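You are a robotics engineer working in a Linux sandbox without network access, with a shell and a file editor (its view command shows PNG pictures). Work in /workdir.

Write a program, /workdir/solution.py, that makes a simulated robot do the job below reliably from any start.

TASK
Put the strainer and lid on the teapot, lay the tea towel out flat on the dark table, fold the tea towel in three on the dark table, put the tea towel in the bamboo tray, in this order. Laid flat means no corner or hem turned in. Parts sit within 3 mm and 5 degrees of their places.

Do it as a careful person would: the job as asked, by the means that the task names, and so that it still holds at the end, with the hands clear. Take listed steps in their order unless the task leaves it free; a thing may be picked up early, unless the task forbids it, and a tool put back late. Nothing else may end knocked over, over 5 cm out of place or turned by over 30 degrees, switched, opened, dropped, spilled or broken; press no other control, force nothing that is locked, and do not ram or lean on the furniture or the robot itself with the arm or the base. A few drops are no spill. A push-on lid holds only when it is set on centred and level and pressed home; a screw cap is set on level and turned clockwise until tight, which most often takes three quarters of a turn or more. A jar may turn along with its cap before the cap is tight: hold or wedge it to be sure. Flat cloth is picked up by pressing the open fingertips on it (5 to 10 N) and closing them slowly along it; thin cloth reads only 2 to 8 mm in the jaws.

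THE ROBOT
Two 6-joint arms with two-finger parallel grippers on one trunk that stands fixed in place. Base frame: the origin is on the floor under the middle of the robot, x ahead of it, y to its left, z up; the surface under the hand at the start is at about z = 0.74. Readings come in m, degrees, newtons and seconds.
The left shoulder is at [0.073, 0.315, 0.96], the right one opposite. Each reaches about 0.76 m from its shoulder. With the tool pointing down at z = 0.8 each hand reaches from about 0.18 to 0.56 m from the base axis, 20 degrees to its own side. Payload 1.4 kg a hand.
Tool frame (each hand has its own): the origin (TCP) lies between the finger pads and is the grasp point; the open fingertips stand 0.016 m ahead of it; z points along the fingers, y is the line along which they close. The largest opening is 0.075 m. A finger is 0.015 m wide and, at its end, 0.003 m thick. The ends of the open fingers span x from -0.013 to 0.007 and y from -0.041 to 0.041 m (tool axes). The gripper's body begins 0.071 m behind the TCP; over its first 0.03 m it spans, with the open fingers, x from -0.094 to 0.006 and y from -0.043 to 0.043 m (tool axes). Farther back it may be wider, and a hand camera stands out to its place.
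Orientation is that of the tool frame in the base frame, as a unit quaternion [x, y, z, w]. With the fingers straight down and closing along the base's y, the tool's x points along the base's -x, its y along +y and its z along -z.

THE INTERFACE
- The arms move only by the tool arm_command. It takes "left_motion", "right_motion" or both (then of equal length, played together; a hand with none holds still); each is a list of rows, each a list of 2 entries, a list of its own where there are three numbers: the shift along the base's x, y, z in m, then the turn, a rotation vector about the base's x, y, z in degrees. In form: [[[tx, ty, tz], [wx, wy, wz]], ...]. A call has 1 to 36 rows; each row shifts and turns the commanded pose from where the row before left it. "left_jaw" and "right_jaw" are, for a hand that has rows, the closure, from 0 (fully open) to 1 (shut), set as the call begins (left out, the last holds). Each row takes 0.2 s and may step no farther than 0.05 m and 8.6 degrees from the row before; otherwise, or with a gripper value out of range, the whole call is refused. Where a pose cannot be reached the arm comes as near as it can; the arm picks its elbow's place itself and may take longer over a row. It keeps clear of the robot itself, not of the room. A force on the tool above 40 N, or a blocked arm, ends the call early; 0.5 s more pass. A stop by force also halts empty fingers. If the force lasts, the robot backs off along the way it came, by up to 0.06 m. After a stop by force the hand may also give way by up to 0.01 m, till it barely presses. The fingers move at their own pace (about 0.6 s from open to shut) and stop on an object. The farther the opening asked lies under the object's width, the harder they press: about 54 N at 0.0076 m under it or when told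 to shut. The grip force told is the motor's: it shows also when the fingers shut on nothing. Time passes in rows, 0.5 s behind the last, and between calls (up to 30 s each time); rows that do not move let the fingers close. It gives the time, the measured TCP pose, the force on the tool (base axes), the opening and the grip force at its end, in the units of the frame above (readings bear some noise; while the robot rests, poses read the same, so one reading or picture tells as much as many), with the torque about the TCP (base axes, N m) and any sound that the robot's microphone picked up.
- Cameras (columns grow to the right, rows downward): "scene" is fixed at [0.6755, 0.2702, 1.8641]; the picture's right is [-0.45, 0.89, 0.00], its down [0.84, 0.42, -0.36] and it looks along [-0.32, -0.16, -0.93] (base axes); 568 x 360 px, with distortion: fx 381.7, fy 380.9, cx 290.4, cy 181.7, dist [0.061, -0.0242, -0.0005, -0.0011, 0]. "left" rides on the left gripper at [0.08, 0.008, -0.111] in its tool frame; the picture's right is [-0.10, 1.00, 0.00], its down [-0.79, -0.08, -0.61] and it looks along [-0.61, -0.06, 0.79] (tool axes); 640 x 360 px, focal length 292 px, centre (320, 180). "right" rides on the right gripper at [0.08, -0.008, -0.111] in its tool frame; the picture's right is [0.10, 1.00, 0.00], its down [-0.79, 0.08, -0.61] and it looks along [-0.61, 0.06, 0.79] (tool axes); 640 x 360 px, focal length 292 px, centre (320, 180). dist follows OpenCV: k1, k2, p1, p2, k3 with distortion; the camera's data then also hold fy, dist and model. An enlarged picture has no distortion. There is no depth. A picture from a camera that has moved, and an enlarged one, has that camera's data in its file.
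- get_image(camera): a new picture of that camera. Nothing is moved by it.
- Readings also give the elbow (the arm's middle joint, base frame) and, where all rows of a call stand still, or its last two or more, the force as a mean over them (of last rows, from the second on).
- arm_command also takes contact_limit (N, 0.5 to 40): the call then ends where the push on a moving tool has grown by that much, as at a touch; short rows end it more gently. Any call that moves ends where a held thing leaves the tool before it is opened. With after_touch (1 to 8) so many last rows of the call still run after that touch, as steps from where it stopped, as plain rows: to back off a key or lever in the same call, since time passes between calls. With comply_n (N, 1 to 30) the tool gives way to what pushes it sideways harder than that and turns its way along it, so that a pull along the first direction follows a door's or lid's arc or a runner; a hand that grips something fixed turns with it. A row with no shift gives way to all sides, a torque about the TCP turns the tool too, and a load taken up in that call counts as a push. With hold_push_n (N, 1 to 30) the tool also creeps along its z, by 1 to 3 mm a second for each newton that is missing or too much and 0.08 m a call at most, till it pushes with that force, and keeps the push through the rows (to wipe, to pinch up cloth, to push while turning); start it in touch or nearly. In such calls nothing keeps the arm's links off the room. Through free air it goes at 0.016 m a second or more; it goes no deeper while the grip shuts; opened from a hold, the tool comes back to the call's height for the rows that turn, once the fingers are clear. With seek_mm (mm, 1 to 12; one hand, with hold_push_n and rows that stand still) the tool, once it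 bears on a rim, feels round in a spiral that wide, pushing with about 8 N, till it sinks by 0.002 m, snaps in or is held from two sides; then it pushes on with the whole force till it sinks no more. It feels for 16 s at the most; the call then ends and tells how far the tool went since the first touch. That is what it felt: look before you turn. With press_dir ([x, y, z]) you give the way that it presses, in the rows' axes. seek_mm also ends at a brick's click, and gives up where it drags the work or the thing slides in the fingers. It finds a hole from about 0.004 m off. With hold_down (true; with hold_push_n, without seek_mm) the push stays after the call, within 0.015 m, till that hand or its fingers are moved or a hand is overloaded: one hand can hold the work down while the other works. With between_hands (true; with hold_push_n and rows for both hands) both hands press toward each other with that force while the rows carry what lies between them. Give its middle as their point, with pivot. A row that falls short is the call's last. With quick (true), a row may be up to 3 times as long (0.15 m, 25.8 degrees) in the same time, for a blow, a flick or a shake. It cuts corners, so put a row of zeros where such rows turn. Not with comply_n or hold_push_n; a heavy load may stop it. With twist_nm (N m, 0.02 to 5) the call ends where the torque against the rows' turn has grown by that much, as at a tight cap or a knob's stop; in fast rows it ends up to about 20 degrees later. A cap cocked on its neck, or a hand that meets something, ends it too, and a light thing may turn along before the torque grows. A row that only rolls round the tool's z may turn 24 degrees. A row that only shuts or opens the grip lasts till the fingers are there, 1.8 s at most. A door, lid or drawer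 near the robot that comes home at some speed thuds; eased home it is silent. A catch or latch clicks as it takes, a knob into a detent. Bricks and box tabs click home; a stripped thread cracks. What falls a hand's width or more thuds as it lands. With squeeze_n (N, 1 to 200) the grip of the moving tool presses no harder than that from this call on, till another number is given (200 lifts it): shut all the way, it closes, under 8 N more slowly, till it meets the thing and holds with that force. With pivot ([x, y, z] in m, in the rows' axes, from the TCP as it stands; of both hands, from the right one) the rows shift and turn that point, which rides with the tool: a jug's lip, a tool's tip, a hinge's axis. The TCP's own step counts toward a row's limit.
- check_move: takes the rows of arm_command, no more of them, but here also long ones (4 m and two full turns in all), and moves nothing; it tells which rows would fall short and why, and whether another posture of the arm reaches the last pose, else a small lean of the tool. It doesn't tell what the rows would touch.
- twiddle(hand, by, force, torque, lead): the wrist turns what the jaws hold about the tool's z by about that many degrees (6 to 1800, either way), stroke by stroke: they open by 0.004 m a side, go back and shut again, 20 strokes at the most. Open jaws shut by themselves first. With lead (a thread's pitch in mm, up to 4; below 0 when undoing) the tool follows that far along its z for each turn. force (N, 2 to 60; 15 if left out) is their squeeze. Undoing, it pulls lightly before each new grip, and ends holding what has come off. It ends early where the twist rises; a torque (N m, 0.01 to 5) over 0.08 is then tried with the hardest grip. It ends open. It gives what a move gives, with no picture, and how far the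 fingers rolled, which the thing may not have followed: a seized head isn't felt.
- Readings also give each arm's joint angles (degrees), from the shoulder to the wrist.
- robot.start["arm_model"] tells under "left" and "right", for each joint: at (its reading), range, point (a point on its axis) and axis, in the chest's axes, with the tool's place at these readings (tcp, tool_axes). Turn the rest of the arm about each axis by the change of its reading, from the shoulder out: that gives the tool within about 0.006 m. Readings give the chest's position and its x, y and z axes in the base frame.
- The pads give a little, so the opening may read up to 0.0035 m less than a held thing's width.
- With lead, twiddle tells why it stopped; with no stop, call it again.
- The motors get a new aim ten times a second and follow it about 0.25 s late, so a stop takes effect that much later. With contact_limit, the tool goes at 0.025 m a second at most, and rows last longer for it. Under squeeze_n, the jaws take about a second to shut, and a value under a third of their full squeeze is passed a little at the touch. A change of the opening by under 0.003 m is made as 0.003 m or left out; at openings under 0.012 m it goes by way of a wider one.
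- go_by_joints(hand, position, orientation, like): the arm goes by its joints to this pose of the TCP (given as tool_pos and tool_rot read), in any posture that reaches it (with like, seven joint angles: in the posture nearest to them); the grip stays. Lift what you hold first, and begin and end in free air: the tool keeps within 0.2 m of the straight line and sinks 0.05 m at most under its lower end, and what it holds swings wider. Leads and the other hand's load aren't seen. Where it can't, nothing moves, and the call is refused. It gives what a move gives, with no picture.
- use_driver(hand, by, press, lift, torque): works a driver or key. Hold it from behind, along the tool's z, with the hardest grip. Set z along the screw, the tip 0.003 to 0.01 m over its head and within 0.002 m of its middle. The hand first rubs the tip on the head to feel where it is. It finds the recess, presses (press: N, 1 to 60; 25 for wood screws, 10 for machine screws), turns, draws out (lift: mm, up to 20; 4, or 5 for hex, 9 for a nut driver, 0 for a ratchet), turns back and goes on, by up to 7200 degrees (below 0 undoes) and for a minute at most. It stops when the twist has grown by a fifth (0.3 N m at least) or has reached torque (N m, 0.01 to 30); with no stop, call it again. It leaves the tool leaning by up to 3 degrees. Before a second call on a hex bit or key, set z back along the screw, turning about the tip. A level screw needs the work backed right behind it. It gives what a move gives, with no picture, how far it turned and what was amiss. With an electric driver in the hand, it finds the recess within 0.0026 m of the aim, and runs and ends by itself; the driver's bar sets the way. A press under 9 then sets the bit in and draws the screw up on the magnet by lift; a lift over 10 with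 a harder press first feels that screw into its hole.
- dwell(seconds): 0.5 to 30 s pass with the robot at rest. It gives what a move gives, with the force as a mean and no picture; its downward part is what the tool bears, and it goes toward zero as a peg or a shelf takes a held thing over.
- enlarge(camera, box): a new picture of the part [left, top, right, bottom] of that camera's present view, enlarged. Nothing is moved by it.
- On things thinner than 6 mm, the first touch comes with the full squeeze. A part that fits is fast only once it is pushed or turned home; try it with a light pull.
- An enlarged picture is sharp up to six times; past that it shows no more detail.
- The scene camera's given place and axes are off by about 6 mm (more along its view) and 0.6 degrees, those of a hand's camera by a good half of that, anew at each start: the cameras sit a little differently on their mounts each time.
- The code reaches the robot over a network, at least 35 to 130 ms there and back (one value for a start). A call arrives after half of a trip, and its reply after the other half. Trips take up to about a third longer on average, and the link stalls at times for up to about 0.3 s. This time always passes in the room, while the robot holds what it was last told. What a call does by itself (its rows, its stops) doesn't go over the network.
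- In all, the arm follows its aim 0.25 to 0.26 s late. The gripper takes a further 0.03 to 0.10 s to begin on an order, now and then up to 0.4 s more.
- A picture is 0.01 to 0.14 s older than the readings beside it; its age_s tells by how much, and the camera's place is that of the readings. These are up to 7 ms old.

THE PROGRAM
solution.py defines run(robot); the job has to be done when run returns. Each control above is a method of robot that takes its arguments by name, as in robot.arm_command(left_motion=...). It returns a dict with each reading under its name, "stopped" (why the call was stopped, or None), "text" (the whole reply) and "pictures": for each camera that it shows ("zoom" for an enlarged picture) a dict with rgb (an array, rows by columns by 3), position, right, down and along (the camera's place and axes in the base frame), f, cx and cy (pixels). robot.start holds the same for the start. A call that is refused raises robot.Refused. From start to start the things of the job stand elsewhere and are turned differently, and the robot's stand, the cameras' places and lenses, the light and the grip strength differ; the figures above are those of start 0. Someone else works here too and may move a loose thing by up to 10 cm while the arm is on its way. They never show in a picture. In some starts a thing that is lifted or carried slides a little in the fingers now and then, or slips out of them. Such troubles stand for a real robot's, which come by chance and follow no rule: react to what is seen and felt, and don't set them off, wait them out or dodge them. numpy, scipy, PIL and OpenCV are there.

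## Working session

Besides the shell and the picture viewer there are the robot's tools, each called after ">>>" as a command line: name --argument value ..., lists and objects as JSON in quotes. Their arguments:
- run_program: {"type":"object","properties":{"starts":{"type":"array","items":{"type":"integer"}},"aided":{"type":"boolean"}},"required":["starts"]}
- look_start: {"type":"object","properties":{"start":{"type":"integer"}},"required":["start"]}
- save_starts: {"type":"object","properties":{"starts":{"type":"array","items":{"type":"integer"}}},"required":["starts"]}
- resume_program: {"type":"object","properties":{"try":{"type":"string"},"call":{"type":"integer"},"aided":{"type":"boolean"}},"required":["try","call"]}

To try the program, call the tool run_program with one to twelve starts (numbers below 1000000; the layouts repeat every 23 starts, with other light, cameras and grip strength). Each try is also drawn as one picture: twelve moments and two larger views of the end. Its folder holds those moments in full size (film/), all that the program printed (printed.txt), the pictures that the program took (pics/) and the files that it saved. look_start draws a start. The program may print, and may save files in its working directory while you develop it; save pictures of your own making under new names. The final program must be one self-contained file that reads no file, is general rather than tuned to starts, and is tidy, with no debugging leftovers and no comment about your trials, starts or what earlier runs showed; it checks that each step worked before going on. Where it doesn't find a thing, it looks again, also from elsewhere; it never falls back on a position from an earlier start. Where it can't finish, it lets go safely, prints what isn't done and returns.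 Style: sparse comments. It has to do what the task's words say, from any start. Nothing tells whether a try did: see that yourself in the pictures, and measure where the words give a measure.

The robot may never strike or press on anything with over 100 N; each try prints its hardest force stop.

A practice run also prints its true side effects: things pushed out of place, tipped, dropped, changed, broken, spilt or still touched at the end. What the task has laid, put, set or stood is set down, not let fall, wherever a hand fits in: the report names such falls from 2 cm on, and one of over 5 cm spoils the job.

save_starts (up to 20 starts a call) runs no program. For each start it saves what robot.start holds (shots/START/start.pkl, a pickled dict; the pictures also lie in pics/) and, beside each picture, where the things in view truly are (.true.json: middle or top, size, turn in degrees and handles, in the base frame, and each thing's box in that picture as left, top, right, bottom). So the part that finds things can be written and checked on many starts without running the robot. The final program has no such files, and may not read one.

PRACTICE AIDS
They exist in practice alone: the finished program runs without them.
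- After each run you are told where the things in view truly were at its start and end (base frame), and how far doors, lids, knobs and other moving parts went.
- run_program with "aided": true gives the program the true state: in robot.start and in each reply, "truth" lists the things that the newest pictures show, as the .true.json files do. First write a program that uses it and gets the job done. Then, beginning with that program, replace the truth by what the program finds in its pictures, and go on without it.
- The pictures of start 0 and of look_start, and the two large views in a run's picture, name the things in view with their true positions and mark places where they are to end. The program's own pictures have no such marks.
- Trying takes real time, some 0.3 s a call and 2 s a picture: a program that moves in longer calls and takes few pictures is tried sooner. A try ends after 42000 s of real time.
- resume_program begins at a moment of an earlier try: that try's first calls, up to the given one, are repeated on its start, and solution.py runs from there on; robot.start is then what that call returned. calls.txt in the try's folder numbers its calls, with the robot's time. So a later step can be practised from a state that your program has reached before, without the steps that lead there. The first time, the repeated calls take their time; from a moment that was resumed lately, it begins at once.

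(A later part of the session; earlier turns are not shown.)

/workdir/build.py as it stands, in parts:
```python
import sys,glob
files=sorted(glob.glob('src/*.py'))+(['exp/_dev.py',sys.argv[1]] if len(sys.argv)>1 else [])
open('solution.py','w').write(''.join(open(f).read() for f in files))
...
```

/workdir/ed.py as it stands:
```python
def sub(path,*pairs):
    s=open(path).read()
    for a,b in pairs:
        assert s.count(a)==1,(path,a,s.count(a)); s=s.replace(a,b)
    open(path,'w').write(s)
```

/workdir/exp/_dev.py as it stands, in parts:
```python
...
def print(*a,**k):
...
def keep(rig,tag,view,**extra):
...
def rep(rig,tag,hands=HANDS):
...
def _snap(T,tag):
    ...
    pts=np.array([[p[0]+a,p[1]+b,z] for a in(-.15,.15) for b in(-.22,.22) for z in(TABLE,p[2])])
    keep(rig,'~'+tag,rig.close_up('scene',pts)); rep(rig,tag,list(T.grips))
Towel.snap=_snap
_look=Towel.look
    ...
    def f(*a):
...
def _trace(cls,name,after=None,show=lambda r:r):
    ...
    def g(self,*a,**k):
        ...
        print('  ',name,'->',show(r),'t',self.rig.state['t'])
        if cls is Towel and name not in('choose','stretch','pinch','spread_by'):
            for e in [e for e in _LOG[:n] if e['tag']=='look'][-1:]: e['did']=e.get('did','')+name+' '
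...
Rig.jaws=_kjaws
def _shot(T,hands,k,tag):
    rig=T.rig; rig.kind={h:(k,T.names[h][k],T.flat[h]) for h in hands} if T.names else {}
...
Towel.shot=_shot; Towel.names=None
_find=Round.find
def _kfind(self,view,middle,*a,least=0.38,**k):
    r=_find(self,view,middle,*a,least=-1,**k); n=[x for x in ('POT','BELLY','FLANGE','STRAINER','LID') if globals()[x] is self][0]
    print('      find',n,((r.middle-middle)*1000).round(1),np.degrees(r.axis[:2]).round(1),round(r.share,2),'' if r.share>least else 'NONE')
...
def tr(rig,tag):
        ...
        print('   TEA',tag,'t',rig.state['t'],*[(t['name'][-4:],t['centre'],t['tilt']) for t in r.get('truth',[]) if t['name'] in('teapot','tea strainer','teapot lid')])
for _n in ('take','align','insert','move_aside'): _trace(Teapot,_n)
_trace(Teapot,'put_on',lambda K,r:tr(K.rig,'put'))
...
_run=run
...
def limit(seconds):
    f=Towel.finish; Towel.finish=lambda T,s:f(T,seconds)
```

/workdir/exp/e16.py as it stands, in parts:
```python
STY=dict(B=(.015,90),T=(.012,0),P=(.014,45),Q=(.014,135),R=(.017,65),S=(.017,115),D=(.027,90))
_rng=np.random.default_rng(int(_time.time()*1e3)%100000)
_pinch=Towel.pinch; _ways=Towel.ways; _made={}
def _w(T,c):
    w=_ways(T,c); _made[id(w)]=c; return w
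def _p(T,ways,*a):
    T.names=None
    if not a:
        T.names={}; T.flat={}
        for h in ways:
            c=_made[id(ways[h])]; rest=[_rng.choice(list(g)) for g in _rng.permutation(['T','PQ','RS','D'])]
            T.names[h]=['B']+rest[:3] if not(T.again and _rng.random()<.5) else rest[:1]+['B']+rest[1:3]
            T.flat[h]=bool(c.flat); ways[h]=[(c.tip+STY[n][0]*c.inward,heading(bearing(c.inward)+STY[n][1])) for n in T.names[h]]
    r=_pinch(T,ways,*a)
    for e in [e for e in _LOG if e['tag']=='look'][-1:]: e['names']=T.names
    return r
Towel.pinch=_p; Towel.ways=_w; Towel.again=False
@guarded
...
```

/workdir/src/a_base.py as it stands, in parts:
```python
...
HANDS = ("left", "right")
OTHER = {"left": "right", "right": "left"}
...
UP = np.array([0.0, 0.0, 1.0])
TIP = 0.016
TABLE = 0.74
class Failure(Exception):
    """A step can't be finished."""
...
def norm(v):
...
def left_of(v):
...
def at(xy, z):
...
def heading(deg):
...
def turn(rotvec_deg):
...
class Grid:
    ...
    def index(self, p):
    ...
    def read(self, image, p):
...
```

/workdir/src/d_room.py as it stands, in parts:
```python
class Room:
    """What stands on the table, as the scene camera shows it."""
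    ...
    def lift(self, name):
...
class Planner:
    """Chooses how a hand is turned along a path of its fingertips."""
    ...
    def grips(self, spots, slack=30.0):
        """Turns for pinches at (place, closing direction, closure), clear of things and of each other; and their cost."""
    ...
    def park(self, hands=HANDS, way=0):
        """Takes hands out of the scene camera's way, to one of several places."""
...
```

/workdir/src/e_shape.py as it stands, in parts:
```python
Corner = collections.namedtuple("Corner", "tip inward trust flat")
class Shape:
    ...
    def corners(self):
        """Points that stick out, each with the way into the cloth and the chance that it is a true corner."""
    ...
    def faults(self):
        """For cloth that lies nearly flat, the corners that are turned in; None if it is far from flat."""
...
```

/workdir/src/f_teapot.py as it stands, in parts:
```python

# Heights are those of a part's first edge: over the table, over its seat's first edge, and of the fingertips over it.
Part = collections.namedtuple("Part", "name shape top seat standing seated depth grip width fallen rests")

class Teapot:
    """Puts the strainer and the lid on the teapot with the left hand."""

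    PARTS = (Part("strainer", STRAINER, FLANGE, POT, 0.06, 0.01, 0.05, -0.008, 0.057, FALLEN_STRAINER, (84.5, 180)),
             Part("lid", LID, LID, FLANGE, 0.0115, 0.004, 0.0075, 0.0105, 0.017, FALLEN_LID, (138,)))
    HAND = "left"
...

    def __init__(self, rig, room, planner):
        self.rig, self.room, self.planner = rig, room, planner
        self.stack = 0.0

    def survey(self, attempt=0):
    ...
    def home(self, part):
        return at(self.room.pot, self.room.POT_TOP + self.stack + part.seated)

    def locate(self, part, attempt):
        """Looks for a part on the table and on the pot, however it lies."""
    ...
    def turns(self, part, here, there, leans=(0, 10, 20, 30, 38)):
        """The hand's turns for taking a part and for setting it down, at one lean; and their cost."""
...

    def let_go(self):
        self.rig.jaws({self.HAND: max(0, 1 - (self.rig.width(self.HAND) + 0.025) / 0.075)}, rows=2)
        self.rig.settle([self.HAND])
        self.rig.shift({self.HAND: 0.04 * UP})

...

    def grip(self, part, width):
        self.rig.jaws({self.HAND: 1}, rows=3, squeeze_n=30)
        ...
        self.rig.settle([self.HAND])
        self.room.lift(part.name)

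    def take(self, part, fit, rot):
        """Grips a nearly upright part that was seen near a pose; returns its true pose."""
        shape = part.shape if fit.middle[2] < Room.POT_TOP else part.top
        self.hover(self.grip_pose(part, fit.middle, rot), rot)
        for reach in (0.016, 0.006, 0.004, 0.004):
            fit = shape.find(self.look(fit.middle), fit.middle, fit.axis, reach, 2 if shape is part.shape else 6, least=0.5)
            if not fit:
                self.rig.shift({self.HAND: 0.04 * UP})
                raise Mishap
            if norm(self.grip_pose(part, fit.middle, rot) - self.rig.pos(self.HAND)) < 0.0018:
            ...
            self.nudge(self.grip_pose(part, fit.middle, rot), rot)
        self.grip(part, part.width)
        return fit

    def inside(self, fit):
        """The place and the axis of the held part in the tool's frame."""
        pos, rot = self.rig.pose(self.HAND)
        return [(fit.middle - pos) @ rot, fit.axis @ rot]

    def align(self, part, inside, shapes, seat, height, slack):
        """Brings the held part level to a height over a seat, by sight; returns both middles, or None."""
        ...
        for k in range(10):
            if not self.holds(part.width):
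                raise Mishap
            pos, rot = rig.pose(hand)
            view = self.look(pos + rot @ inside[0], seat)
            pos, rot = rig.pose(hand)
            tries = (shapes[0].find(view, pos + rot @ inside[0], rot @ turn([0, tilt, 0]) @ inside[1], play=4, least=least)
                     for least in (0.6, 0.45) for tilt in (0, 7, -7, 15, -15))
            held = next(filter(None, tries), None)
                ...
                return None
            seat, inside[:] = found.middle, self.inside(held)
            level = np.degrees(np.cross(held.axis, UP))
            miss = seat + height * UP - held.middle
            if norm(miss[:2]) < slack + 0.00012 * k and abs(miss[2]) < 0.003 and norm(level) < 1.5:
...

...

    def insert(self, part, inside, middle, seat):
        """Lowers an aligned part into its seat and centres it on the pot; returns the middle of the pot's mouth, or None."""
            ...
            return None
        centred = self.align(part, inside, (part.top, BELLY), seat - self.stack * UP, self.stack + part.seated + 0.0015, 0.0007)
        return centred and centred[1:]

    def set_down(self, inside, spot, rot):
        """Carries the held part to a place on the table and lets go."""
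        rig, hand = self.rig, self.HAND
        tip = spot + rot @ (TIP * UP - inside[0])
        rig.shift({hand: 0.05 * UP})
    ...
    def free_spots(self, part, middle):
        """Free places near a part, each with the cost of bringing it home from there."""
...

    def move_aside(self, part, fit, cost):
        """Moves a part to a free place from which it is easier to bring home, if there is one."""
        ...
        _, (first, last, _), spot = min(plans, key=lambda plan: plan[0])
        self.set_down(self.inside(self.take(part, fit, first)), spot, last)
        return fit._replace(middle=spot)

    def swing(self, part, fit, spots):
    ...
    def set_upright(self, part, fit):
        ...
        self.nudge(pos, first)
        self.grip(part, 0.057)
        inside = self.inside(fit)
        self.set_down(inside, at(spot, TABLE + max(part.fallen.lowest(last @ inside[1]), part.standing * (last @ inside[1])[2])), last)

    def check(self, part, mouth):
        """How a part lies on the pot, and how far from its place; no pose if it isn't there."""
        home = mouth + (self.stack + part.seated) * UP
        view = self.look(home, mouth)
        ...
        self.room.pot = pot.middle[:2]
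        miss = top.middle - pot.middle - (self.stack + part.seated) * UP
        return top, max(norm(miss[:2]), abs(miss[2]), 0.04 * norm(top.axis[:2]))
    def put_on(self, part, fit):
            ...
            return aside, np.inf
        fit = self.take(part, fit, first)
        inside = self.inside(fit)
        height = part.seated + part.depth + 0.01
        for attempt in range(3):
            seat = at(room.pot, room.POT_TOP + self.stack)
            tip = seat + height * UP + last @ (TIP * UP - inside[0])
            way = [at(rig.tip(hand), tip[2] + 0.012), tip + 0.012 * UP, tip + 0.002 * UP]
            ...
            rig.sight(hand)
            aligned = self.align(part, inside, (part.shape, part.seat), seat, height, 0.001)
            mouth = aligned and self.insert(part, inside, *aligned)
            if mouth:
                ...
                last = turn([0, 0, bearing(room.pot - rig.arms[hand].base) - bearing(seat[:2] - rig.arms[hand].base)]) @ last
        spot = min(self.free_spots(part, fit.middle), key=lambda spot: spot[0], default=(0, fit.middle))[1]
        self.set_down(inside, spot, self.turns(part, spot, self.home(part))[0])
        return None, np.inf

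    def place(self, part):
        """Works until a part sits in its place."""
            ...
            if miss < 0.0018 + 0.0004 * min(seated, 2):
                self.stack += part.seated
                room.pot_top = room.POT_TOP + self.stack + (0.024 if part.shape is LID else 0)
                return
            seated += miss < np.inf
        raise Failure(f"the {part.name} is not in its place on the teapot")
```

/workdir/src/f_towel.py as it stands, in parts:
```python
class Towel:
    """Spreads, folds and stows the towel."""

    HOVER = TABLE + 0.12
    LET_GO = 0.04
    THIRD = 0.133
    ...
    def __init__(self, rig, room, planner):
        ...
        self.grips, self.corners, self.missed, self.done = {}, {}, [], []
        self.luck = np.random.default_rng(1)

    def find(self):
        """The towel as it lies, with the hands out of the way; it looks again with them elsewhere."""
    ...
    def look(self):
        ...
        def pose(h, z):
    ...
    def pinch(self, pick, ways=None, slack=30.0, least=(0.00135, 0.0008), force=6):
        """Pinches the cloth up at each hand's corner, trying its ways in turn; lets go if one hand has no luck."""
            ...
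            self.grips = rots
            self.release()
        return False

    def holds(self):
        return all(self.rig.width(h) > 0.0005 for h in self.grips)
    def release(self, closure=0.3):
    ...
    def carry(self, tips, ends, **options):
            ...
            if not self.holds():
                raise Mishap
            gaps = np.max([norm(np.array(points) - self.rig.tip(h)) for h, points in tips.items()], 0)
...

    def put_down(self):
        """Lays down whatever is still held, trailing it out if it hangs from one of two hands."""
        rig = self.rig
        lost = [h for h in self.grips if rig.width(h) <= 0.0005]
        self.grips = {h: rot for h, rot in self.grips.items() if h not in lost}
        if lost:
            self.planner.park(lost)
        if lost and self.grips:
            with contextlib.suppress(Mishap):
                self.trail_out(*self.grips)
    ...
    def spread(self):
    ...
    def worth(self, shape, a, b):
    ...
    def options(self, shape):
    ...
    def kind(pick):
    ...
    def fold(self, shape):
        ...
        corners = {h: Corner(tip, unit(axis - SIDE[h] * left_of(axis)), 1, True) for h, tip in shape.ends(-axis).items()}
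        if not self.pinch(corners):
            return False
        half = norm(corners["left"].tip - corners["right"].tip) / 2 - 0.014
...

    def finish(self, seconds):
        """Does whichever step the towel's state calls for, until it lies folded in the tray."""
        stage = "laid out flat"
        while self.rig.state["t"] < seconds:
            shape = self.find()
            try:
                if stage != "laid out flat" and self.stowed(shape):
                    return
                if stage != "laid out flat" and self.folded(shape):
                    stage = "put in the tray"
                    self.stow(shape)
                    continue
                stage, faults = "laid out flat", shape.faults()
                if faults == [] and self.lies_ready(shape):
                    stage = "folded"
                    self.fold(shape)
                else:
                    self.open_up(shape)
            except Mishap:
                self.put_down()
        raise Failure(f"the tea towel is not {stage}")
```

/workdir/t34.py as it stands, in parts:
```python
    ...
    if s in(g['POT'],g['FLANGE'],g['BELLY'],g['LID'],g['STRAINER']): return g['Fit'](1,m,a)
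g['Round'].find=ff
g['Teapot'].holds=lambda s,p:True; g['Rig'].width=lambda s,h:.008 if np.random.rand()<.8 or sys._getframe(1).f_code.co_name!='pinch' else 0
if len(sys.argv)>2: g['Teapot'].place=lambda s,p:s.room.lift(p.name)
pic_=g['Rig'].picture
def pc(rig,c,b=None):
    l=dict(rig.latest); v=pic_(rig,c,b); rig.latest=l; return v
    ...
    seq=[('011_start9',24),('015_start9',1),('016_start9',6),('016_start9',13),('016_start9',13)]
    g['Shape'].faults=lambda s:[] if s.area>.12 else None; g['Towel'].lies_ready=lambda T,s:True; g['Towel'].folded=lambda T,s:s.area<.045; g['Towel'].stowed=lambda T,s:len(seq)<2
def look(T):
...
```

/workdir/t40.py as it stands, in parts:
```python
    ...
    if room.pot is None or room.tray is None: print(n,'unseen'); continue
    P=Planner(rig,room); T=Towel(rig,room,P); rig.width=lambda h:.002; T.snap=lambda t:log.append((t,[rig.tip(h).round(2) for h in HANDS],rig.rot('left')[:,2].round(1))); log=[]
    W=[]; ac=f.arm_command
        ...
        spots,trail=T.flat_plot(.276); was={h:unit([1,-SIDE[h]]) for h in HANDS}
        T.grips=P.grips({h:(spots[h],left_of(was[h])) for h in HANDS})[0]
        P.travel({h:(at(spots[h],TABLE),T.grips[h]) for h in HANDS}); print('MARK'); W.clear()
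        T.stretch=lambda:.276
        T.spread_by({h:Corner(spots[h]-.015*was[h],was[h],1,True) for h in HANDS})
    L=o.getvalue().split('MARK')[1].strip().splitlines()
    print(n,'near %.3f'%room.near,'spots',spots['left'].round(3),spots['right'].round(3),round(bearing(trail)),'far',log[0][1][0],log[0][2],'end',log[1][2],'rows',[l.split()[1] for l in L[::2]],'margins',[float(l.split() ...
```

```bash
cd /workdir; cat > /tmp/edit2.py <<'EOF'
from ed import sub
p='src/f_teapot.py'
sub(p,
('''# Heights are those of a part's first edge: over the table, over its seat's first edge, and of the fingertips over it.
Part = collections.namedtuple("Part", "name shape top seat standing seated depth grip width fallen rests")''',
'''# The heights: of a part's first edge over the table and over its seat's, of that over the pot's, and of the fingertips over the part's.
Part = collections.namedtuple("Part", "name shape top seat standing seated base grip depth width fallen rests")'''),
('0.06, 0.01, 0.05, -0.008, 0.057,','0.06, 0.01, 0, -0.008, 0.05, 0.057,'),
('0.0115, 0.004, 0.0075, 0.0105, 0.017,','0.0115, 0.004, 0.01, 0.0105, 0.0075, 0.017,'),
("        self.stack = 0.0\n","        self.held, self.inside, self.placed = None, None, set()\n"),
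("self.room.POT_TOP + self.stack + part.seated)","self.room.POT_TOP + part.base + part.seated)"),
('''    def let_go(self):
''','''    def let_go(self):
        self.held = None
'''),
('''    def grip(self, part, width):''','''    def grip(self, part, fit, width):'''),
('''        self.room.lift(part.name)

    def take(self, part, fit, rot):
        """Grips a nearly upright part that was seen near a pose; returns its true pose."""''','''        self.room.lift(part.name)
        self.held = part
        self.note(fit)

    def note(self, fit):
        """Keeps the place and the axis of the held part in the tool's frame."""
        pos, rot = self.rig.pose(self.HAND)
        self.inside = fit._replace(middle=(fit.middle - pos) @ rot, axis=fit.axis @ rot)

    def take(self, part, fit, rot):
        """Grips a nearly upright part that was seen near a pose."""'''),
('''        self.grip(part, part.width)
        return fit

    def inside(self, fit):
        """The place and the axis of the held part in the tool's frame."""
        pos, rot = self.rig.pose(self.HAND)
        return [(fit.middle - pos) @ rot, fit.axis @ rot]

    def align(self, part, inside, shapes,''','''        self.grip(part, fit, part.width)

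    def align(self, part, shapes,'''),
('''            if not self.holds(part.width):
                raise Mishap
            pos, rot = rig.pose(hand)
            view = self.look(pos + rot @ inside[0], seat)
            pos, rot = rig.pose(hand)
            tries = (shapes[0].find(view, pos + rot @ inside[0], rot @ turn([0, tilt, 0]) @ inside[1], play=4, least=least)''',
'''            if not self.holds(part.width):
                raise Mishap
            pos, rot = rig.pose(hand)
            _, middle, axis = self.inside
            view = self.look(pos + rot @ middle, seat)
            pos, rot = rig.pose(hand)
            tries = (shapes[0].find(view, pos + rot @ middle, rot @ turn([0, tilt, 0]) @ axis, play=4, least=least)'''),
('''            seat, inside[:] = found.middle, self.inside(held)
            level = np.degrees(np.cross(held.axis, UP))
''','''            self.note(held)
            seat, level = found.middle, np.degrees(np.cross(held.axis, UP))
'''),
("def insert(self, part, inside, middle, seat):","def insert(self, part, middle, seat):"),
("self.align(part, inside, (part.top, BELLY), seat - self.stack * UP, self.stack + part.seated + 0.0015, 0.0007)","self.align(part, (part.top, BELLY), seat - part.base * UP, part.base + part.seated + 0.0015, 0.0007)"),
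('''    def set_down(self, inside, spot, rot):''','''    def set_down(self, spot, rot):'''),
("tip = spot + rot @ (TIP * UP - inside[0])","tip = spot + rot @ (TIP * UP - self.inside.middle)"),
('''    def move_aside(self''','''    def put_down(self):
        """Sets a part that is still held down on a free place."""
        part, self.held = self.held, None
        if part and self.rig.width(self.HAND) > 0.005:
            tip = self.rig.tip(self.HAND)
            spot = min(self.free_spots(part, tip), key=lambda spot: spot[0], default=(0, at(tip, TABLE + part.standing)))[1]
            self.set_down(spot, self.turns(part, spot, self.home(part))[0])

    def move_aside(self'''),
("        self.set_down(self.inside(self.take(part, fit, first)), spot, last)\n","        self.take(part, fit, first)\n        self.set_down(spot, last)\n"),
('''        self.grip(part, 0.057)
        inside = self.inside(fit)
        self.set_down(inside, at(spot, TABLE + max(part.fallen.lowest(last @ inside[1]), part.standing * (last @ inside[1])[2])), last)''',
'''        self.grip(part, fit, 0.057)
        axis = last @ self.inside.axis
        self.set_down(at(spot, TABLE + max(part.fallen.lowest(axis), part.standing * axis[2])), last)'''),
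("home = mouth + (self.stack + part.seated) * UP","home = mouth + (part.base + part.seated) * UP"),
("miss = top.middle - pot.middle - (self.stack + part.seated) * UP","miss = top.middle - pot.middle - (home - mouth)"),
('''        fit = self.take(part, fit, first)
        inside = self.inside(fit)
''','''        self.take(part, fit, first)
'''),
("seat = at(room.pot, room.POT_TOP + self.stack)","seat = at(room.pot, room.POT_TOP + part.base)"),
("last @ (TIP * UP - inside[0])","last @ (TIP * UP - self.inside.middle)"),
("self.align(part, inside, (part.shape, part.seat)","self.align(part, (part.shape, part.seat)"),
("self.insert(part, inside, *aligned)","self.insert(part, *aligned)"),
('''        spot = min(self.free_spots(part, fit.middle), key=lambda spot: spot[0], default=(0, fit.middle))[1]
        self.set_down(inside, spot, self.turns(part, spot, self.home(part))[0])
        return None, np.inf''','''        raise Mishap'''),
('''            except Mishap:
                fit, miss = None, np.inf
''','''            except Mishap:
                self.put_down()
                fit, miss = None, np.inf
'''),
('''                self.stack += part.seated
                room.pot_top = room.POT_TOP + self.stack + (0.024 if part.shape is LID else 0)
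                return''','''                room.pot_top = self.home(part)[2] + 0.024 * (part.shape is LID)
                self.placed.add(part.name)
                return'''),
('''        raise Failure(f"the {part.name} is not in its place on the teapot")
''','''        raise Failure(f"the {part.name} could not be seated")

    def close(self):
        """Puts on whichever parts are not on yet, and lifts the limit on the grip."""
        self.planner.park([OTHER[self.HAND]])
        for part in self.PARTS:
            if part.name not in self.placed:
                self.place(part)
        self.rig.jaws({self.HAND: 0}, squeeze_n=200)

    def still_closed(self):
        lid = self.PARTS[-1]
        for attempt in range(3):
            with contextlib.suppress(Mishap):
                fit = self.locate(lid, attempt)
                if norm(fit.middle[:2] - self.room.pot) < 0.015 and fit.axis[2] > 0.97:
                    return True
        self.placed.discard(lid.name)
        return False
'''),
)
p='src/f_towel.py'
s=open(p).read()
i=s.index('    def finish(self')
s=s[:i]+'''    def finish(self, seconds):
        """Does whichever step the towel's state calls for, until it lies folded in the tray."""
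        end, tried_fold = self.rig.state["t"] + seconds, False
        while self.rig.state["t"] < end:
            shape = self.find()
            try:
                if tried_fold and self.stowed(shape):
                    self.stage = 3
                    return
                if tried_fold and self.folded(shape):
                    self.stage = 2
                    self.stow(shape)
                elif tried_fold := shape.faults() == [] and self.lies_ready(shape):
                    self.stage = 1
                    self.fold(shape)
                else:
                    self.stage = 0
                    self.open_up(shape)
            except Mishap:
                self.put_down()
        raise Failure("the tea towel has taken too long")
'''
s=s.replace("        self.luck = np.random.default_rng(1)\n","        self.stage, self.luck = 0, np.random.default_rng(1)\n")
s=s.replace("    HOVER = TABLE + 0.12\n",'    STEPS = "lay the tea towel out flat", "fold the tea towel in three", "put the tea towel in the tray"\n    HOVER = TABLE + 0.12\n')
s=s.replace("if not self.pinch(corners):\n            return False","if not self.pinch(corners):\n            return").replace("        self.release()\n        return True\n\n    def lies_ready","        self.release()\n\n    def lies_ready")
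open(p,'w').write(s)
open('src/z_run.py','w').write('''

def look_round(rig, room):
    """Surveys the table, with the hands in other places until the teapot and the tray are both seen."""
    for way in range(6):
        rig.rise(way)
        room.survey(rig.look("scene"))
        if room.pot is not None and room.tray is not None:
            return
    raise Failure("the teapot or the tray is not to be seen")


def run(robot):
    rig, room = Rig(robot), Room()
    planner = Planner(rig, room)
    teapot, towel = Teapot(rig, room, planner), Towel(rig, room, planner)
    try:
        look_round(rig, room)
        rig.calibrate()
        teapot.close()
        towel.finish(1800)
        if not teapot.still_closed():
            teapot.close()
            planner.park()
        print("Done: the teapot is closed and the folded tea towel lies in the tray.")
    except (Failure, Mishap, robot.Refused) as reason:
        with contextlib.suppress(Mishap, robot.Refused):
            teapot.put_down()
            towel.put_down()
        undone = [f"put the {part.name} on the teapot" for part in teapot.PARTS if part.name not in teapot.placed]
        print(f"Stopped: {str(reason) or 'a move went wrong'}. Not done:", "; ".join(undone + list(towel.STEPS[towel.stage:])))
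''')
p='exp/_dev.py'
s=open(p).read()
i=s.index("def _shot(T"); j=s.index("_find=Round.find")
s=s[:i]+'''_rng=np.random.default_rng(int(_time.time()*1e3)%100000)
def _last(): return ([e for e in _LOG if e['tag']=='look'] or [{}])[-1]
def _variant(T,name,options):
    k=int(_rng.integers(len(options))); _last().setdefault('variant',{})[name]=k; print('    VARIANT',name,k); return options[k]
Towel.variant=_variant
_press=Towel.press
def _kpress(T,spots,*a):
    T.rig.kind={}
    for h,s in spots.items():
        c=T.corners[h]; kind=(round(float(norm(s[0]-c.tip))*1000),round(float(np.degrees(np.arccos(min(1,abs(s[1]@c.inward)))))),s[2],bool(c.flat))
        T.rig.kind[h]=kind; _last().setdefault('kinds',{}).setdefault(h,[]).append(kind)
    return _press(T,spots,*a)
Towel.press=_kpress
def hand_pics(T,tag):
    for h in T.grips: keep(T.rig,'hand'+tag,T.rig.look(h,[160,90,480,270]),hand=h)
'''+s[j:]
s=s.replace("keep(rig,'~'+tag,rig.close_up('scene',pts)); rep(rig,tag,list(T.grips))","keep(rig,'~'+tag,rig.close_up('scene',pts)); rep(rig,tag,list(T.grips))\n    if tag in('low','pinched'): hand_pics(T,tag)")
s=s.replace("'pinch','spread_by')","'pinch','spread')")
s=s.replace("('POT','BELLY','FLANGE','STRAINER','LID')","('POT','BELLY','FLANGE','STRAINER','LID','FALLEN_STRAINER','FALLEN_LID')")
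s=s.replace("for _n in ('take','align','insert','move_aside'): _trace(Teapot,_n)","""for _n in ('take','align','insert','move_aside','locate','set_upright','put_down','still_closed','check'): _trace(Teapot,_n)
_trace(Teapot,'swing',show=lambda r:(round(r[0],1),r[2][:,2].round(2),r[3].round(2),r[4][:,2].round(2)))
_trace(Teapot,'set_down',lambda K,r:tr(K.rig,'down'))
_poses=Round.poses
def _kposes(self,view,guesses,*a):
    r=_poses(self,view,guesses,*a); print('      poses',[(round(f.share,2),f.middle.round(3),f.axis.round(2)) for f in r[:2]])
    if _RIG and sum(e['tag']=='poses' for e in _LOG)<14: keep(_RIG[0],'poses',view,fits=[tuple(f) for f in r],lid=self is FALLEN_LID,truth=_RIG[0].last.get('truth'))
    return r
Round.poses=_kposes""")
s=s.replace("f=Towel.finish; Towel.finish=lambda T,s:f(T,seconds)","f=Towel.finish; Towel.finish=lambda T,s:f(T,seconds-T.rig.state['t'])")
s+='''def go_on(seconds):
    """dev only: bounded teapot time, then the towel anyway"""
    loc=Teapot.locate; cl=Teapot.close
    def l(K,*a):
        if K.rig.state['t']>seconds and len(K.placed)<2: raise Failure('teapot time')
        return loc(K,*a)
    def c(K):
        try: cl(K)
        except Failure as e:
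            print('TEAPOT FAILED',e); K.put_down(); K.rig.jaws({'left':0},squeeze_n=200); K.still_closed=lambda:True
    Teapot.locate=l; Teapot.close=c
'''
open(p,'w').write(s)
open('exp/e17.py','w').write('''limit(400); go_on(230)
_ways=Towel.ways; _order={}
def _w(T,pick,h):
    w=_ways(T,pick,h)
    if pick[h].flat:
        k=_order.setdefault((len(T.done),len(T.missed),h),int(_rng.integers(3))); w=w[k:3]+w[:k]+w[3:]
    return w
Towel.ways=_w
@guarded
def run(robot):
    seed=int(robot.start['pictures']['scene']['position'][0]*1e4)
    if seed%4==0:
        which=('strainer','lid')[seed//4%2]; al=Teapot.align; once=[]
        def drop(K,part,*a):
            if part.name==which and not once:
                once.append(1); rig=K.rig; print('TEST DROP',which)
                rig.shift({'left':at(heading(_rng.uniform(0,360))*(.04 if which=='strainer' else .05),.01)}); rig.jaws({'left':0},rows=2); rig.jaws({'left':1},rows=3)
            return al(K,part,*a)
        Teapot.align=drop
    _run(robot)
''')
EOF
PYTHONPATH=. python3 /tmp/edit2.py && python3 build.py exp/e17.py && python3 t55.py 2>&1 | head -30
```

```text
0 [0.3  0.28] [np.float64(0.0), np.float64(0.0)] 6 [1, 1, 2, 1, 3, 1, 4, 5, 5, 5, 5, 5, 4, 1, 1, 1, 1, 1]
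1 [0.48 0.17] [np.float64(0.4), np.float64(0.4)] 6 [5, 6, 6, 1, 1, 1, 1, 1, 1, 1, 1, 1, 1, 1, 4, 6, 5, 5]
2 [0.29 0.36] [np.float64(0.0), np.float64(0.0)] 6 [4, 4, 3, 1, 1, 2, 4, 5, 5, 5, 5, 5, 4, 1, 1, 1, 3, 4]
3 [0.33 0.28] [np.float64(0.0), np.float64(0.0)] 6 [1, 1, 1, 1, 1, 1, 1, 2, 3, 3, 3, 2, 1, 1, 1, 1, 1, 1]
4 [0.27 0.21] [np.float64(0.7), np.float64(0.5)] 6 [1, 1, 1, 1, 1, 5, 5, 5, 5, 5, 5, 5, 5, 6, 1, 1, 1, 1]
5 [0.38 0.47] [np.float64(0.0), np.float64(0.0)] 6 [2, 3, 3, 2, 1, 1, 1, 1, 1, 1, 1, 1, 1, 1, 4, 4, 5, 5]
6 [0.41 0.2 ] [np.float64(0.1), np.float64(0.2)] 6 [4, 4, 4, 3, 1, 1, 1, 1, 1, 1, 1, 1, 1, 1, 1, 1, 3, 4]
7 [0.4  0.48] [np.float64(0.1), np.float64(0.1)] 6 [3, 4, 4, 3, 2, 1, 1, 1, 1, 1, 1, 1, 1, 1, 1, 1, 1, 2]
8 [0.39 0.43] [np.float64(0.1), np.float64(0.1)] 6 [2, 3, 3, 1, 1, 1, 1, 1, 1, 1, 1, 1, 1, 1, 1, 1, 1, 1]
9 [0.32 0.42] [np.float64(0.1), np.float64(0.1)] 6 [1, 1, 1, 1, 1, 1, 1, 3, 4, 4, 4, 3, 1, 1, 1, 1, 1, 1]
10 [0.25 0.28] [np.float64(0.0), np.float64(0.0)] 6 [3, 4, 1, 1, 1, 6, 5, 5, 5, 5, 5, 5, 5, 6, 1, 1, 3, 3]
11 [0.29 0.47] [np.float64(0.0), np.float64(0.0)] 6 [1, 1, 1, 1, 1, 3, 5, 5, 5, 5, 5, 5, 5, 1, 1, 1, 1, 1]
12 [0.36 0.32] [np.float64(0.0), np.float64(0.0)] 5 [5, 5, 4, 5, 5, 1, 1, 1, 1, 1, 1, 1, 1, 1, 1, 1, 1, 1]
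13 [0.34 0.48] [np.float64(0.2), np.float64(0.1)] 6 [1, 2, 2, 2, 1, 1, 2, 2, 3, 3, 2, 1, 1, 1, 1, 1, 1, 1]
14 [0.25 0.27] [np.float64(0.7), np.float64(0.1)] 4 [1, 1, 1, 1, 1, 6, 5, 5, 5, 5, 5, 5, 5, 6, 1, 1, 1, 1]
15 [0.32 0.14] [np.float64(0.4), np.float64(0.4)] 6 [1, 1, 1, 1, 1, 1, 1, 3, 4, 5, 4, 3, 2, 1, 1, 1, 1, 1]
16 [0.29 0.18] [np.float64(0.0), np.float64(0.0)] 6 [1, 1, 1, 1, 1, 1, 4, 5, 5, 5, 5, 5, 4, 2, 1, 1, 1, 1]
17 [0.36 0.29] [np.float64(0.0), np.float64(0.0)] 6 [4, 3, 1, 1, 1, 1, 1, 1, 1, 1, 1, 1, 1, 1, 1, 2, 4, 4]
18 [0.42 0.42] [np.float64(0.3), np.float64(0.3)] 6 [4, 4, 4, 3, 1, 1, 1, 1, 1, 1, 1, 1, 1, 1, 1, 1, 1, 4]
19 [0.27 0.4 ] [np.float64(0.0), np.float64(28.2)] 6 [4, 4, 4, 3, 1, 5, 5, 5, 5, 5, 5, 5, 5, 5, 1, 1, 1, 4]
20 [0.52 0.22] [np.float64(0.0), np.float64(0.0)] 6 [5, 5, 5, 5, 1, 1, 1, 1, 1, 1, 1, 2, 1, 1, 5, 5, 5, 5]
21 [0.42 0.45] [np.float64(0.0), np.float64(0.0)] 6 [4, 4, 4, 3, 1, 1, 1, 1, 1, 1, 1, 1, 1, 1, 1, 1, 1, 3]
22 [0.36 0.34] [np.float64(0.1), np.float64(0.1)] 6 [3, 3, 1, 1, 1, 1, 1, 1, 1, 1, 1, 1, 1, 1, 1, 1, 2, 3]
```

```bash
cd /workdir; cat t12.py
```

```text
# dry run with a fake robot: kinematic only, pictures from the start
from dev import *
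import pickle
start=pickle.load(open('shots/0/start.pkl','rb'))
class Fake:
    def __init__(s): s.start=start; s.st=dict(start)
    def arm_command(s,**a):
        st=dict(s.st)
        for h in HANDS:
            if h+'_motion' in a:
                p=np.array(st[h+'_tool_pos']); R=Rotation.from_quat(st[h+'_tool_rot']).as_matrix()
                assert 1<=len(a[h+'_motion'])<=36
                worst=99
                for t,w in a[h+'_motion']:
                    assert norm(t)<=.05 and norm(w)<=8.6,(t,w)
                    p=p+t; R=turn(w)@R; worst=min(worst,s.arms[h].margin(p,R)[1])
                print(h,len(a[h+'_motion']),p.round(3),R[:,2].round(2),'margin',round(worst,1))
                st[h+'_tool_pos']=p.tolist(); st[h+'_tool_rot']=Rotation.from_matrix(R).as_quat().tolist()
        st['stopped']=None; st['text']=''; s.st=st; return st
    def get_image(s,camera): return dict(s.st,pictures=start['pictures'])
    def enlarge(s,camera,box): return dict(s.st,pictures={'zoom':start['pictures'][camera]})
    def dwell(s,seconds): return s.st
if __name__=='__main__':
    import builtins
    src=open('solution.py').read().replace("with open('log.txt','a') as f: _b.print(*a,**k,file=f)","_b.print(*a,**k)").replace("'log.pkl'","'tmp/log.pkl'").replace("f'ck_","f'tmp/ck_").replace("'moves.txt'","'tmp/moves.txt'").replace("'texts.txt'","'tmp/texts.txt'")
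    g={}; exec(compile(src,'solution.py','exec'),g)
    start['truth']=json.load(open('shots/0/pics/000_scene.true.json'))['things']; start['stopped']=None; start['text']=''
    f=Fake(); f.arms={h:Arm(start['arm_model'][h],np.array(start['chest position'])) for h in HANDS}
    g['Rig'].learn=lambda *a,**k:None
    t=time.time(); g['run'](f); print(time.time()-t)
```

```bash
cd /workdir; python3 - <<'EOF'
from ed import sub
sub('t34.py',("g['Round'].find=ff\n","g['Round'].find=ff\ng['Round'].poses=lambda s,v,gs,*a:[g['Fit'](1,*gs[np.random.randint(len(gs))*int(os.environ.get('FALL',0))])]\ng['Round'].cover=lambda s,v,f:np.ones(v.rgb.shape[:2],bool)\nif os.environ.get('FALL'): g['Room'].parts=property(lambda s:{},lambda s,v:None)\n"),
("g['Towel'].folded=lambda T,s:s.area<.045","g['Towel'].folded=lambda T,s,*a:s.area<.045"))
s=open('t40.py').read()
s=s.replace("T.grips=P.grips({h:(spots[h],left_of(was[h])) for h in HANDS})[0]","T.grips=P.grips({h:(spots[h],left_of(was[h]),0) for h in HANDS})[0]; T.variant=lambda n,o:o[int(sys.argv[1])]")
s=s.replace("T.spread_by({h:Corner(spots[h]-.015*was[h],was[h],1,True) for h in HANDS})","T.corners={h:Corner(spots[h]-.015*was[h],was[h],1,True) for h in HANDS}; T.spread()")
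s=s.replace("rig.rot('left')[:,2].round(1)))","rig.rot('left')[:,2].round(1),(rig.rot('left')@T.grips['left'].T@at(was['left'],0)).round(1)))").replace("log[0][2],'end'","log[0][2],'in',log[0][3],'end'")
open('t40.py','w').write(s)
EOF
python3 t34.py 0 2>&1 | cut -c1-170 | grep -v "find\|SHUT" | head -70; python3 t34.py 0 x 2>&1 | cut -c1-170 | tail -22
```

```text
Traceback (most recent call last):
  File "solution.py", line 1799, in run
    teapot.close()
    ~~~~~~~~~~~~^^
  File "solution.py", line 1936, in c
    try: cl(K)
         ~~^^^
  File "solution.py", line 1358, in close
    self.place(part)
    ~~~~~~~~~~^^^^^^
  File "solution.py", line 1342, in place
    fit, miss = self.put_on(part, fit)
                ~~~~~~~~~~~^^^^^^^^^^^
  File "solution.py", line 1861, in g
    try: r=f(self,*a,**k)
           ~^^^^^^^^^^^^^
  File "solution.py", line 1311, in put_on
    self.take(part, fit, first)
    ~~~~~~~~~^^^^^^^^^^^^^^^^^^
  File "solution.py", line 1861, in g
    try: r=f(self,*a,**k)
           ~^^^^^^^^^^^^^
  File "solution.py", line 1169, in take
TypeError: ff() takes from 3 to 4 positional arguments but 6 were given

During handling of the above exception, another exception occurred:

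Traceback (most recent call last):
  File "solution.py", line 1923, in run
    try: f(robot)
         ~^^^^^^^
  File "solution.py", line 1959, in run
    _run(robot)
    ~~~~^^^^^^^
  File "solution.py", line 1805, in run
    except (Failure, Mishap, robot.Refused) as reason:
                             ^^^^^^^^^^^^^
AttributeError: 'F2' object has no attribute 'Refused'

  File "solution.py", line 1393, in find
    if shape := self.look():
                ~~~~~~~~~^^
  File "/workdir/t34.py", line 37, in look
    r,i=seq.pop(0); v=load(r)['log'][i]['v']; t=time.time(); s=g['Shape'](v,Grid([.15,-.65],[.85,.35],.001)); fl=s.faults()
        ~~~~~~~^^^
IndexError: pop from empty list

During handling of the above exception, another exception occurred:

Traceback (most recent call last):
  File "solution.py", line 1923, in run
    try: f(robot)
         ~^^^^^^^
  File "solution.py", line 1959, in run
    _run(robot)
    ~~~~^^^^^^^
  File "solution.py", line 1805, in run
    except (Failure, Mishap, robot.Refused) as reason:
                             ^^^^^^^^^^^^^
AttributeError: 'F2' object has no attribute 'Refused'
```

```bash
cd /workdir; (python3 t40.py 0 > tmp/a.txt 2>&1 &) ; python3 t40.py 1 > tmp/b.txt 2>&1; sleep 5; cut -c1-250 tmp/a.txt | sed "s/'//g"; echo; cut -c1-250 tmp/b.txt | sed "s/'//g" | head -8
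```

```text
0 near 0.204 spots [0.289 0.138] [ 0.289 -0.138] 0 far [0.75 0.14 1.17] [ 0.9 -0.3 -0. ] in [ 0.  -0.5  0.8] end [-0.1 -0.1 -1. ] rows [10, 14, 16, 1, 2] margins [16.8, 16.9, 7.9, 7.9, 12.9, 12.9] wrists 0.26
1 near 0.244 spots [0.289 0.003] [ 0.309 -0.273] 4 far [0.75 0.03 1.17] [ 0.9 -0.4  0.3] in [-0.3 -0.3  0.9] end [-0.  -0.3 -1. ] rows [10, 15, 17, 1, 2] margins [18.6, 20.3, 13.2, 6.9, 17.6, 10.6] wrists 0.26
2 near 0.236 spots [0.291 0.138] [ 0.291 -0.138] 0 far [0.75 0.14 1.17] [ 0.9 -0.3 -0. ] in [ 0.  -0.5  0.8] end [-0.1 -0.1 -1. ] rows [10, 14, 16, 1, 2] margins [17.8, 17.8, 7.1, 7.0, 12.1, 12.0] wrists 0.26
3 near 0.192 spots [0.277 0.033] [ 0.277 -0.243] 0 far [0.69 0.03 1.17] [ 1.  -0.3 -0. ] in [ 0.  -0.6  0.8] end [-0.1 -0.1 -1. ] rows [10, 13, 15, 1, 2] margins [12.3, 12.3, 10.1, 22.5, 20.0, 26.6] wrists 0.26
4 near 0.194 spots [0.294 0.063] [ 0.294 -0.213] 0 far [0.74 0.06 1.17] [ 0.9 -0.4  0.2] in [-0.1 -0.4  0.9] end [-0.1 -0.1 -1. ] rows [10, 14, 16, 1, 2] margins [20.8, 17.7, 12.5, 17.5, 20.7, 22.5] wrists 0.26
5 near 0.210 spots [0.295 0.138] [ 0.295 -0.138] 0 far [0.75 0.14 1.17] [ 1.  -0.1  0.1] in [-0.  -0.7  0.7] end [-0.1 -0.1 -1. ] rows [10, 16, 16, 1, 2] margins [19.8, 19.8, 9.8, 12.6, 20.0, 23.5] wrists 0.26
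6 near 0.194 spots [0.279 0.093] [ 0.279 -0.183] 0 far [0.69 0.09 1.17] [ 0.9 -0.4 -0.2] in [ 0.1 -0.5  0.8] end [-0.1 -0.1 -1. ] rows [10, 12, 15, 1, 2] margins [13.3, 13.3, 7.9, 15.4, 11.9, 20.7] wrists 0.26
7 near 0.288 spots [0.328 0.138] [ 0.328 -0.138] 0 far [0.77 0.14 1.17] [ 0.9 -0.3  0.1] in [-0.1 -0.5  0.8] end [-0.1 -0.1 -1. ] rows [10, 14, 16, 1, 2] margins [30.5, 30.5, 8.8, 8.7, 15.5, 15.5] wrists 0.26
8 near 0.298 spots [0.338 0.093] [ 0.338 -0.183] 0 far [0.77 0.09 1.17] [ 0.9 -0.3  0.3] in [-0.3 -0.4  0.9] end [-0.1 -0.1 -1. ] rows [10, 14, 16, 1, 2] margins [30.3, 29.8, 13.3, 15.0, 20.4, 21.6] wrists 0.26
9 near 0.242 spots [0.297 0.138] [ 0.297 -0.138] 0 far [0.76 0.14 1.17] [ 1.  -0.1  0.1] in [-0.  -0.7  0.7] end [-0.1 -0.1 -1. ] rows [10, 16, 16, 1, 2] margins [20.9, 20.8, 9.0, 11.8, 19.1, 22.7] wrists 0.26
10 near 0.190 spots [0.29  0.138] [ 0.29  -0.138] 0 far [0.73 0.14 1.17] [ 1.  -0.1 -0. ] in [ 0.1 -0.7  0.7] end [-0.1 -0.1 -1. ] rows [10, 13, 16, 1, 2] margins [17.3, 17.4, 14.6, 17.8, 19.0, 22.3] wrists 0.26
11 near 0.230 spots [0.3   0.153] [ 0.3   -0.123] 0 far [0.76 0.15 1.17] [ 1.  -0.1  0.1] in [ 0.  -0.7  0.7] end [-0.1 -0.1 -1. ] rows [10, 16, 16, 1, 2] margins [22.3, 22.3, 9.3, 13.8, 19.3, 19.8] wrists 0.26
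12 near 0.308 spots [0.348 0.153] [ 0.348 -0.123] 0 far [0.77 0.15 1.17] [ 0.9 -0.3  0.1] in [-0.1 -0.5  0.8] end [-0.1 -0.1 -1. ] rows [10, 14, 15, 1, 2] margins [22.1, 19.1, 8.1, 8.1, 17.2, 14.1] wrists 0.26
13 near 0.246 spots [0.301 0.153] [ 0.301 -0.123] 0 far [0.76 0.15 1.17] [ 1.  -0.1  0.1] in [ 0.  -0.7  0.7] end [-0.1 -0.1 -1. ] rows [10, 14, 16, 1, 2] margins [24.3, 23.3, 11.7, 13.4, 18.9, 19.4] wrists 0.26
14 near 0.240 spots [0.295 0.078] [ 0.295 -0.198] 0 far [0.75 0.08 1.17] [ 0.9 -0.4  0.1] in [-0.2 -0.6  0.7] end [-0.3 -0.1 -0.9] rows [10, 14, 17, 1, 2] margins [21.2, 21.2, 10.5, 10.2, 13.3, 13.8] wrists 0.26
15 near 0.246 spots [ 0.286 -0.057] [ 0.286 -0.333] 0 far [ 0.71 -0.06  1.17] [ 0.8 -0.5  0.3] in [-0.3 -0.2  0.9] end [ 0.  -0.1 -1. ] rows [10, 13, 15, 1, 2] margins [16.8, 16.6, 13.0, 15.9, 19.9, 20.2] wrists 0.26
16 near 0.204 spots [0.289 0.138] [ 0.289 -0.138] 0 far [0.74 0.14 1.17] [ 0.9 -0.3 -0. ] in [ 0.  -0.5  0.8] end [-0.1 -0.1 -1. ] rows [10, 14, 16, 1, 2] margins [16.8, 16.8, 9.4, 10.0, 14.8, 14.9] wrists 0.26
17 near 0.276 spots [0.316 0.078] [ 0.316 -0.198] 0 far [0.76 0.08 1.17] [ 0.9 -0.4  0.2] in [-0.1 -0.4  0.9] end [-0.3 -0.1 -0.9] rows [10, 14, 17, 1, 2] margins [30.7, 29.2, 7.7, 7.5, 10.5, 11.1] wrists 0.26
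18 near 0.304 spots [0.344 0.138] [ 0.344 -0.138] 0 far [0.77 0.14 1.17] [ 0.9 -0.3  0.1] in [-0.1 -0.5  0.8] end [-0.1 -0.1 -1. ] rows [10, 13, 16, 1, 2] margins [30.3, 30.3, 9.1, 9.1, 14.8, 14.8] wrists 0.26
19 near 0.194 spots [0.294 0.138] [ 0.294 -0.138] 0 far [0.73 0.14 1.17] [ 1.  -0.1 -0. ] in [ 0.1 -0.7  0.7] end [-0.1 -0.1 -1. ] rows [10, 13, 16, 1, 2] margins [19.3, 19.3, 13.0, 16.2, 17.4, 20.7] wrists 0.26
20 near 0.196 spots [ 0.266 -0.057] [ 0.266 -0.333] 0 far [ 0.69 -0.06  1.17] [ 0.9 -0.5  0.2] in [-0.3 -0.1  0.9] end [-0.1 -0.  -1. ] rows [11, 13, 15, 1, 2] margins [14.0, 10.4, 13.4, 21.4, 19.2, 27.0] wrists 0.25
21 near 0.296 spots [ 0.326 -0.012] [ 0.346 -0.288] 4 far [0.74 0.02 1.17] [ 0.8 -0.4  0.3] in [-0.3 -0.2  0.9] end [ 0.  -0.1 -1. ] rows [10, 14, 15, 1, 2] margins [18.1, 20.9, 9.3, 10.8, 20.5, 15.6] wrists 0.26
22 near 0.284 spots [0.324 0.138] [ 0.324 -0.138] 0 far [0.77 0.14 1.17] [ 0.9 -0.3  0.1] in [-0.1 -0.5  0.8] end [-0.1 -0.1 -1. ] rows [10, 14, 16, 1, 2] margins [30.4, 30.4, 8.4, 9.2, 15.1, 15.2] wrists 0.26

0 near 0.204 spots [0.289 0.138] [ 0.289 -0.138] 0 far [0.75 0.14 1.17] [ 0.9 -0.4 -0.2] in [-0.2 -1.   0.1] end [-0.3 -0.2 -0.9] rows [10, 17, 17, 5, 1, 2] margins [16.8, 16.9, 7.9, 7.9, 9.4, 9.4] wrists 0.26
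1 near 0.244 spots [0.289 0.003] [ 0.309 -0.273] 4 far [0.75 0.03 1.17] [ 0.8 -0.5  0.2] in [-0.4 -0.9  0.3] end [ 0.  -0.2 -1. ] rows [10, 17, 17, 6, 1, 2] margins [18.6, 20.3, 13.6, 6.8, 17.4, 8.8] wrists 0.26
2 near 0.236 spots [0.291 0.138] [ 0.291 -0.138] 0 far [0.75 0.14 1.17] [ 0.9 -0.4 -0.2] in [-0.2 -1.   0.1] end [-0.3 -0.2 -0.9] rows [10, 17, 17, 5, 1, 2] margins [17.8, 17.8, 7.0, 7.0, 8.6, 8.6] wrists 0.26
3 near 0.192 spots [0.277 0.033] [ 0.277 -0.243] 0 far [0.69 0.03 1.17] [ 0.6 -0.8 -0.1] in [-0.5 -0.6  0.6] end [-0.3 -0.1 -0.9] rows [10, 14, 16, 6, 1, 2] margins [12.3, 12.3, 10.5, 22.3, 13.2, 25.2] wrists 0.26
4 near 0.194 spots [0.294 0.063] [ 0.294 -0.213] 0 far [0.74 0.06 1.17] [ 0.9 -0.5  0. ] in [-0.3 -0.9  0.2] end [-0.3 -0.1 -0.9] rows [10, 16, 17, 6, 1, 2] margins [20.8, 17.7, 11.3, 13.8, 17.5, 14.2] wrists 0.25
5 near 0.210 spots [0.295 0.138] [ 0.295 -0.138] 0 far [0.75 0.14 1.17] [ 0.9 -0.4  0. ] in [-0.2 -1.   0.1] end [-0.3 -0.2 -0.9] rows [10, 18, 17, 6, 1, 2] margins [19.8, 19.8, 11.6, 12.2, 20.4, 21.8] wrists 0.25
6 near 0.194 spots [0.279 0.093] [ 0.279 -0.183] 0 far [0.69 0.09 1.17] [ 0.9 -0.4 -0.3] in [-0.2 -0.9  0.4] end [-0.1 -0.1 -1. ] rows [10, 14, 16, 6, 1, 2] margins [13.3, 13.3, 7.9, 16.4, 11.1, 19.7] wrists 0.26
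7 near 0.288 spots [0.328 0.138] [ 0.328 -0.138] 0 far [0.77 0.14 1.17] [ 0.9 -0.4  0.1] in [-0.2 -0.9  0.3] end [-0.3 -0.2 -0.9] rows [10, 15, 17, 5, 1, 2] margins [30.5, 30.5, 8.2, 9.7, 12.3, 12.3] wrists 0.26
```

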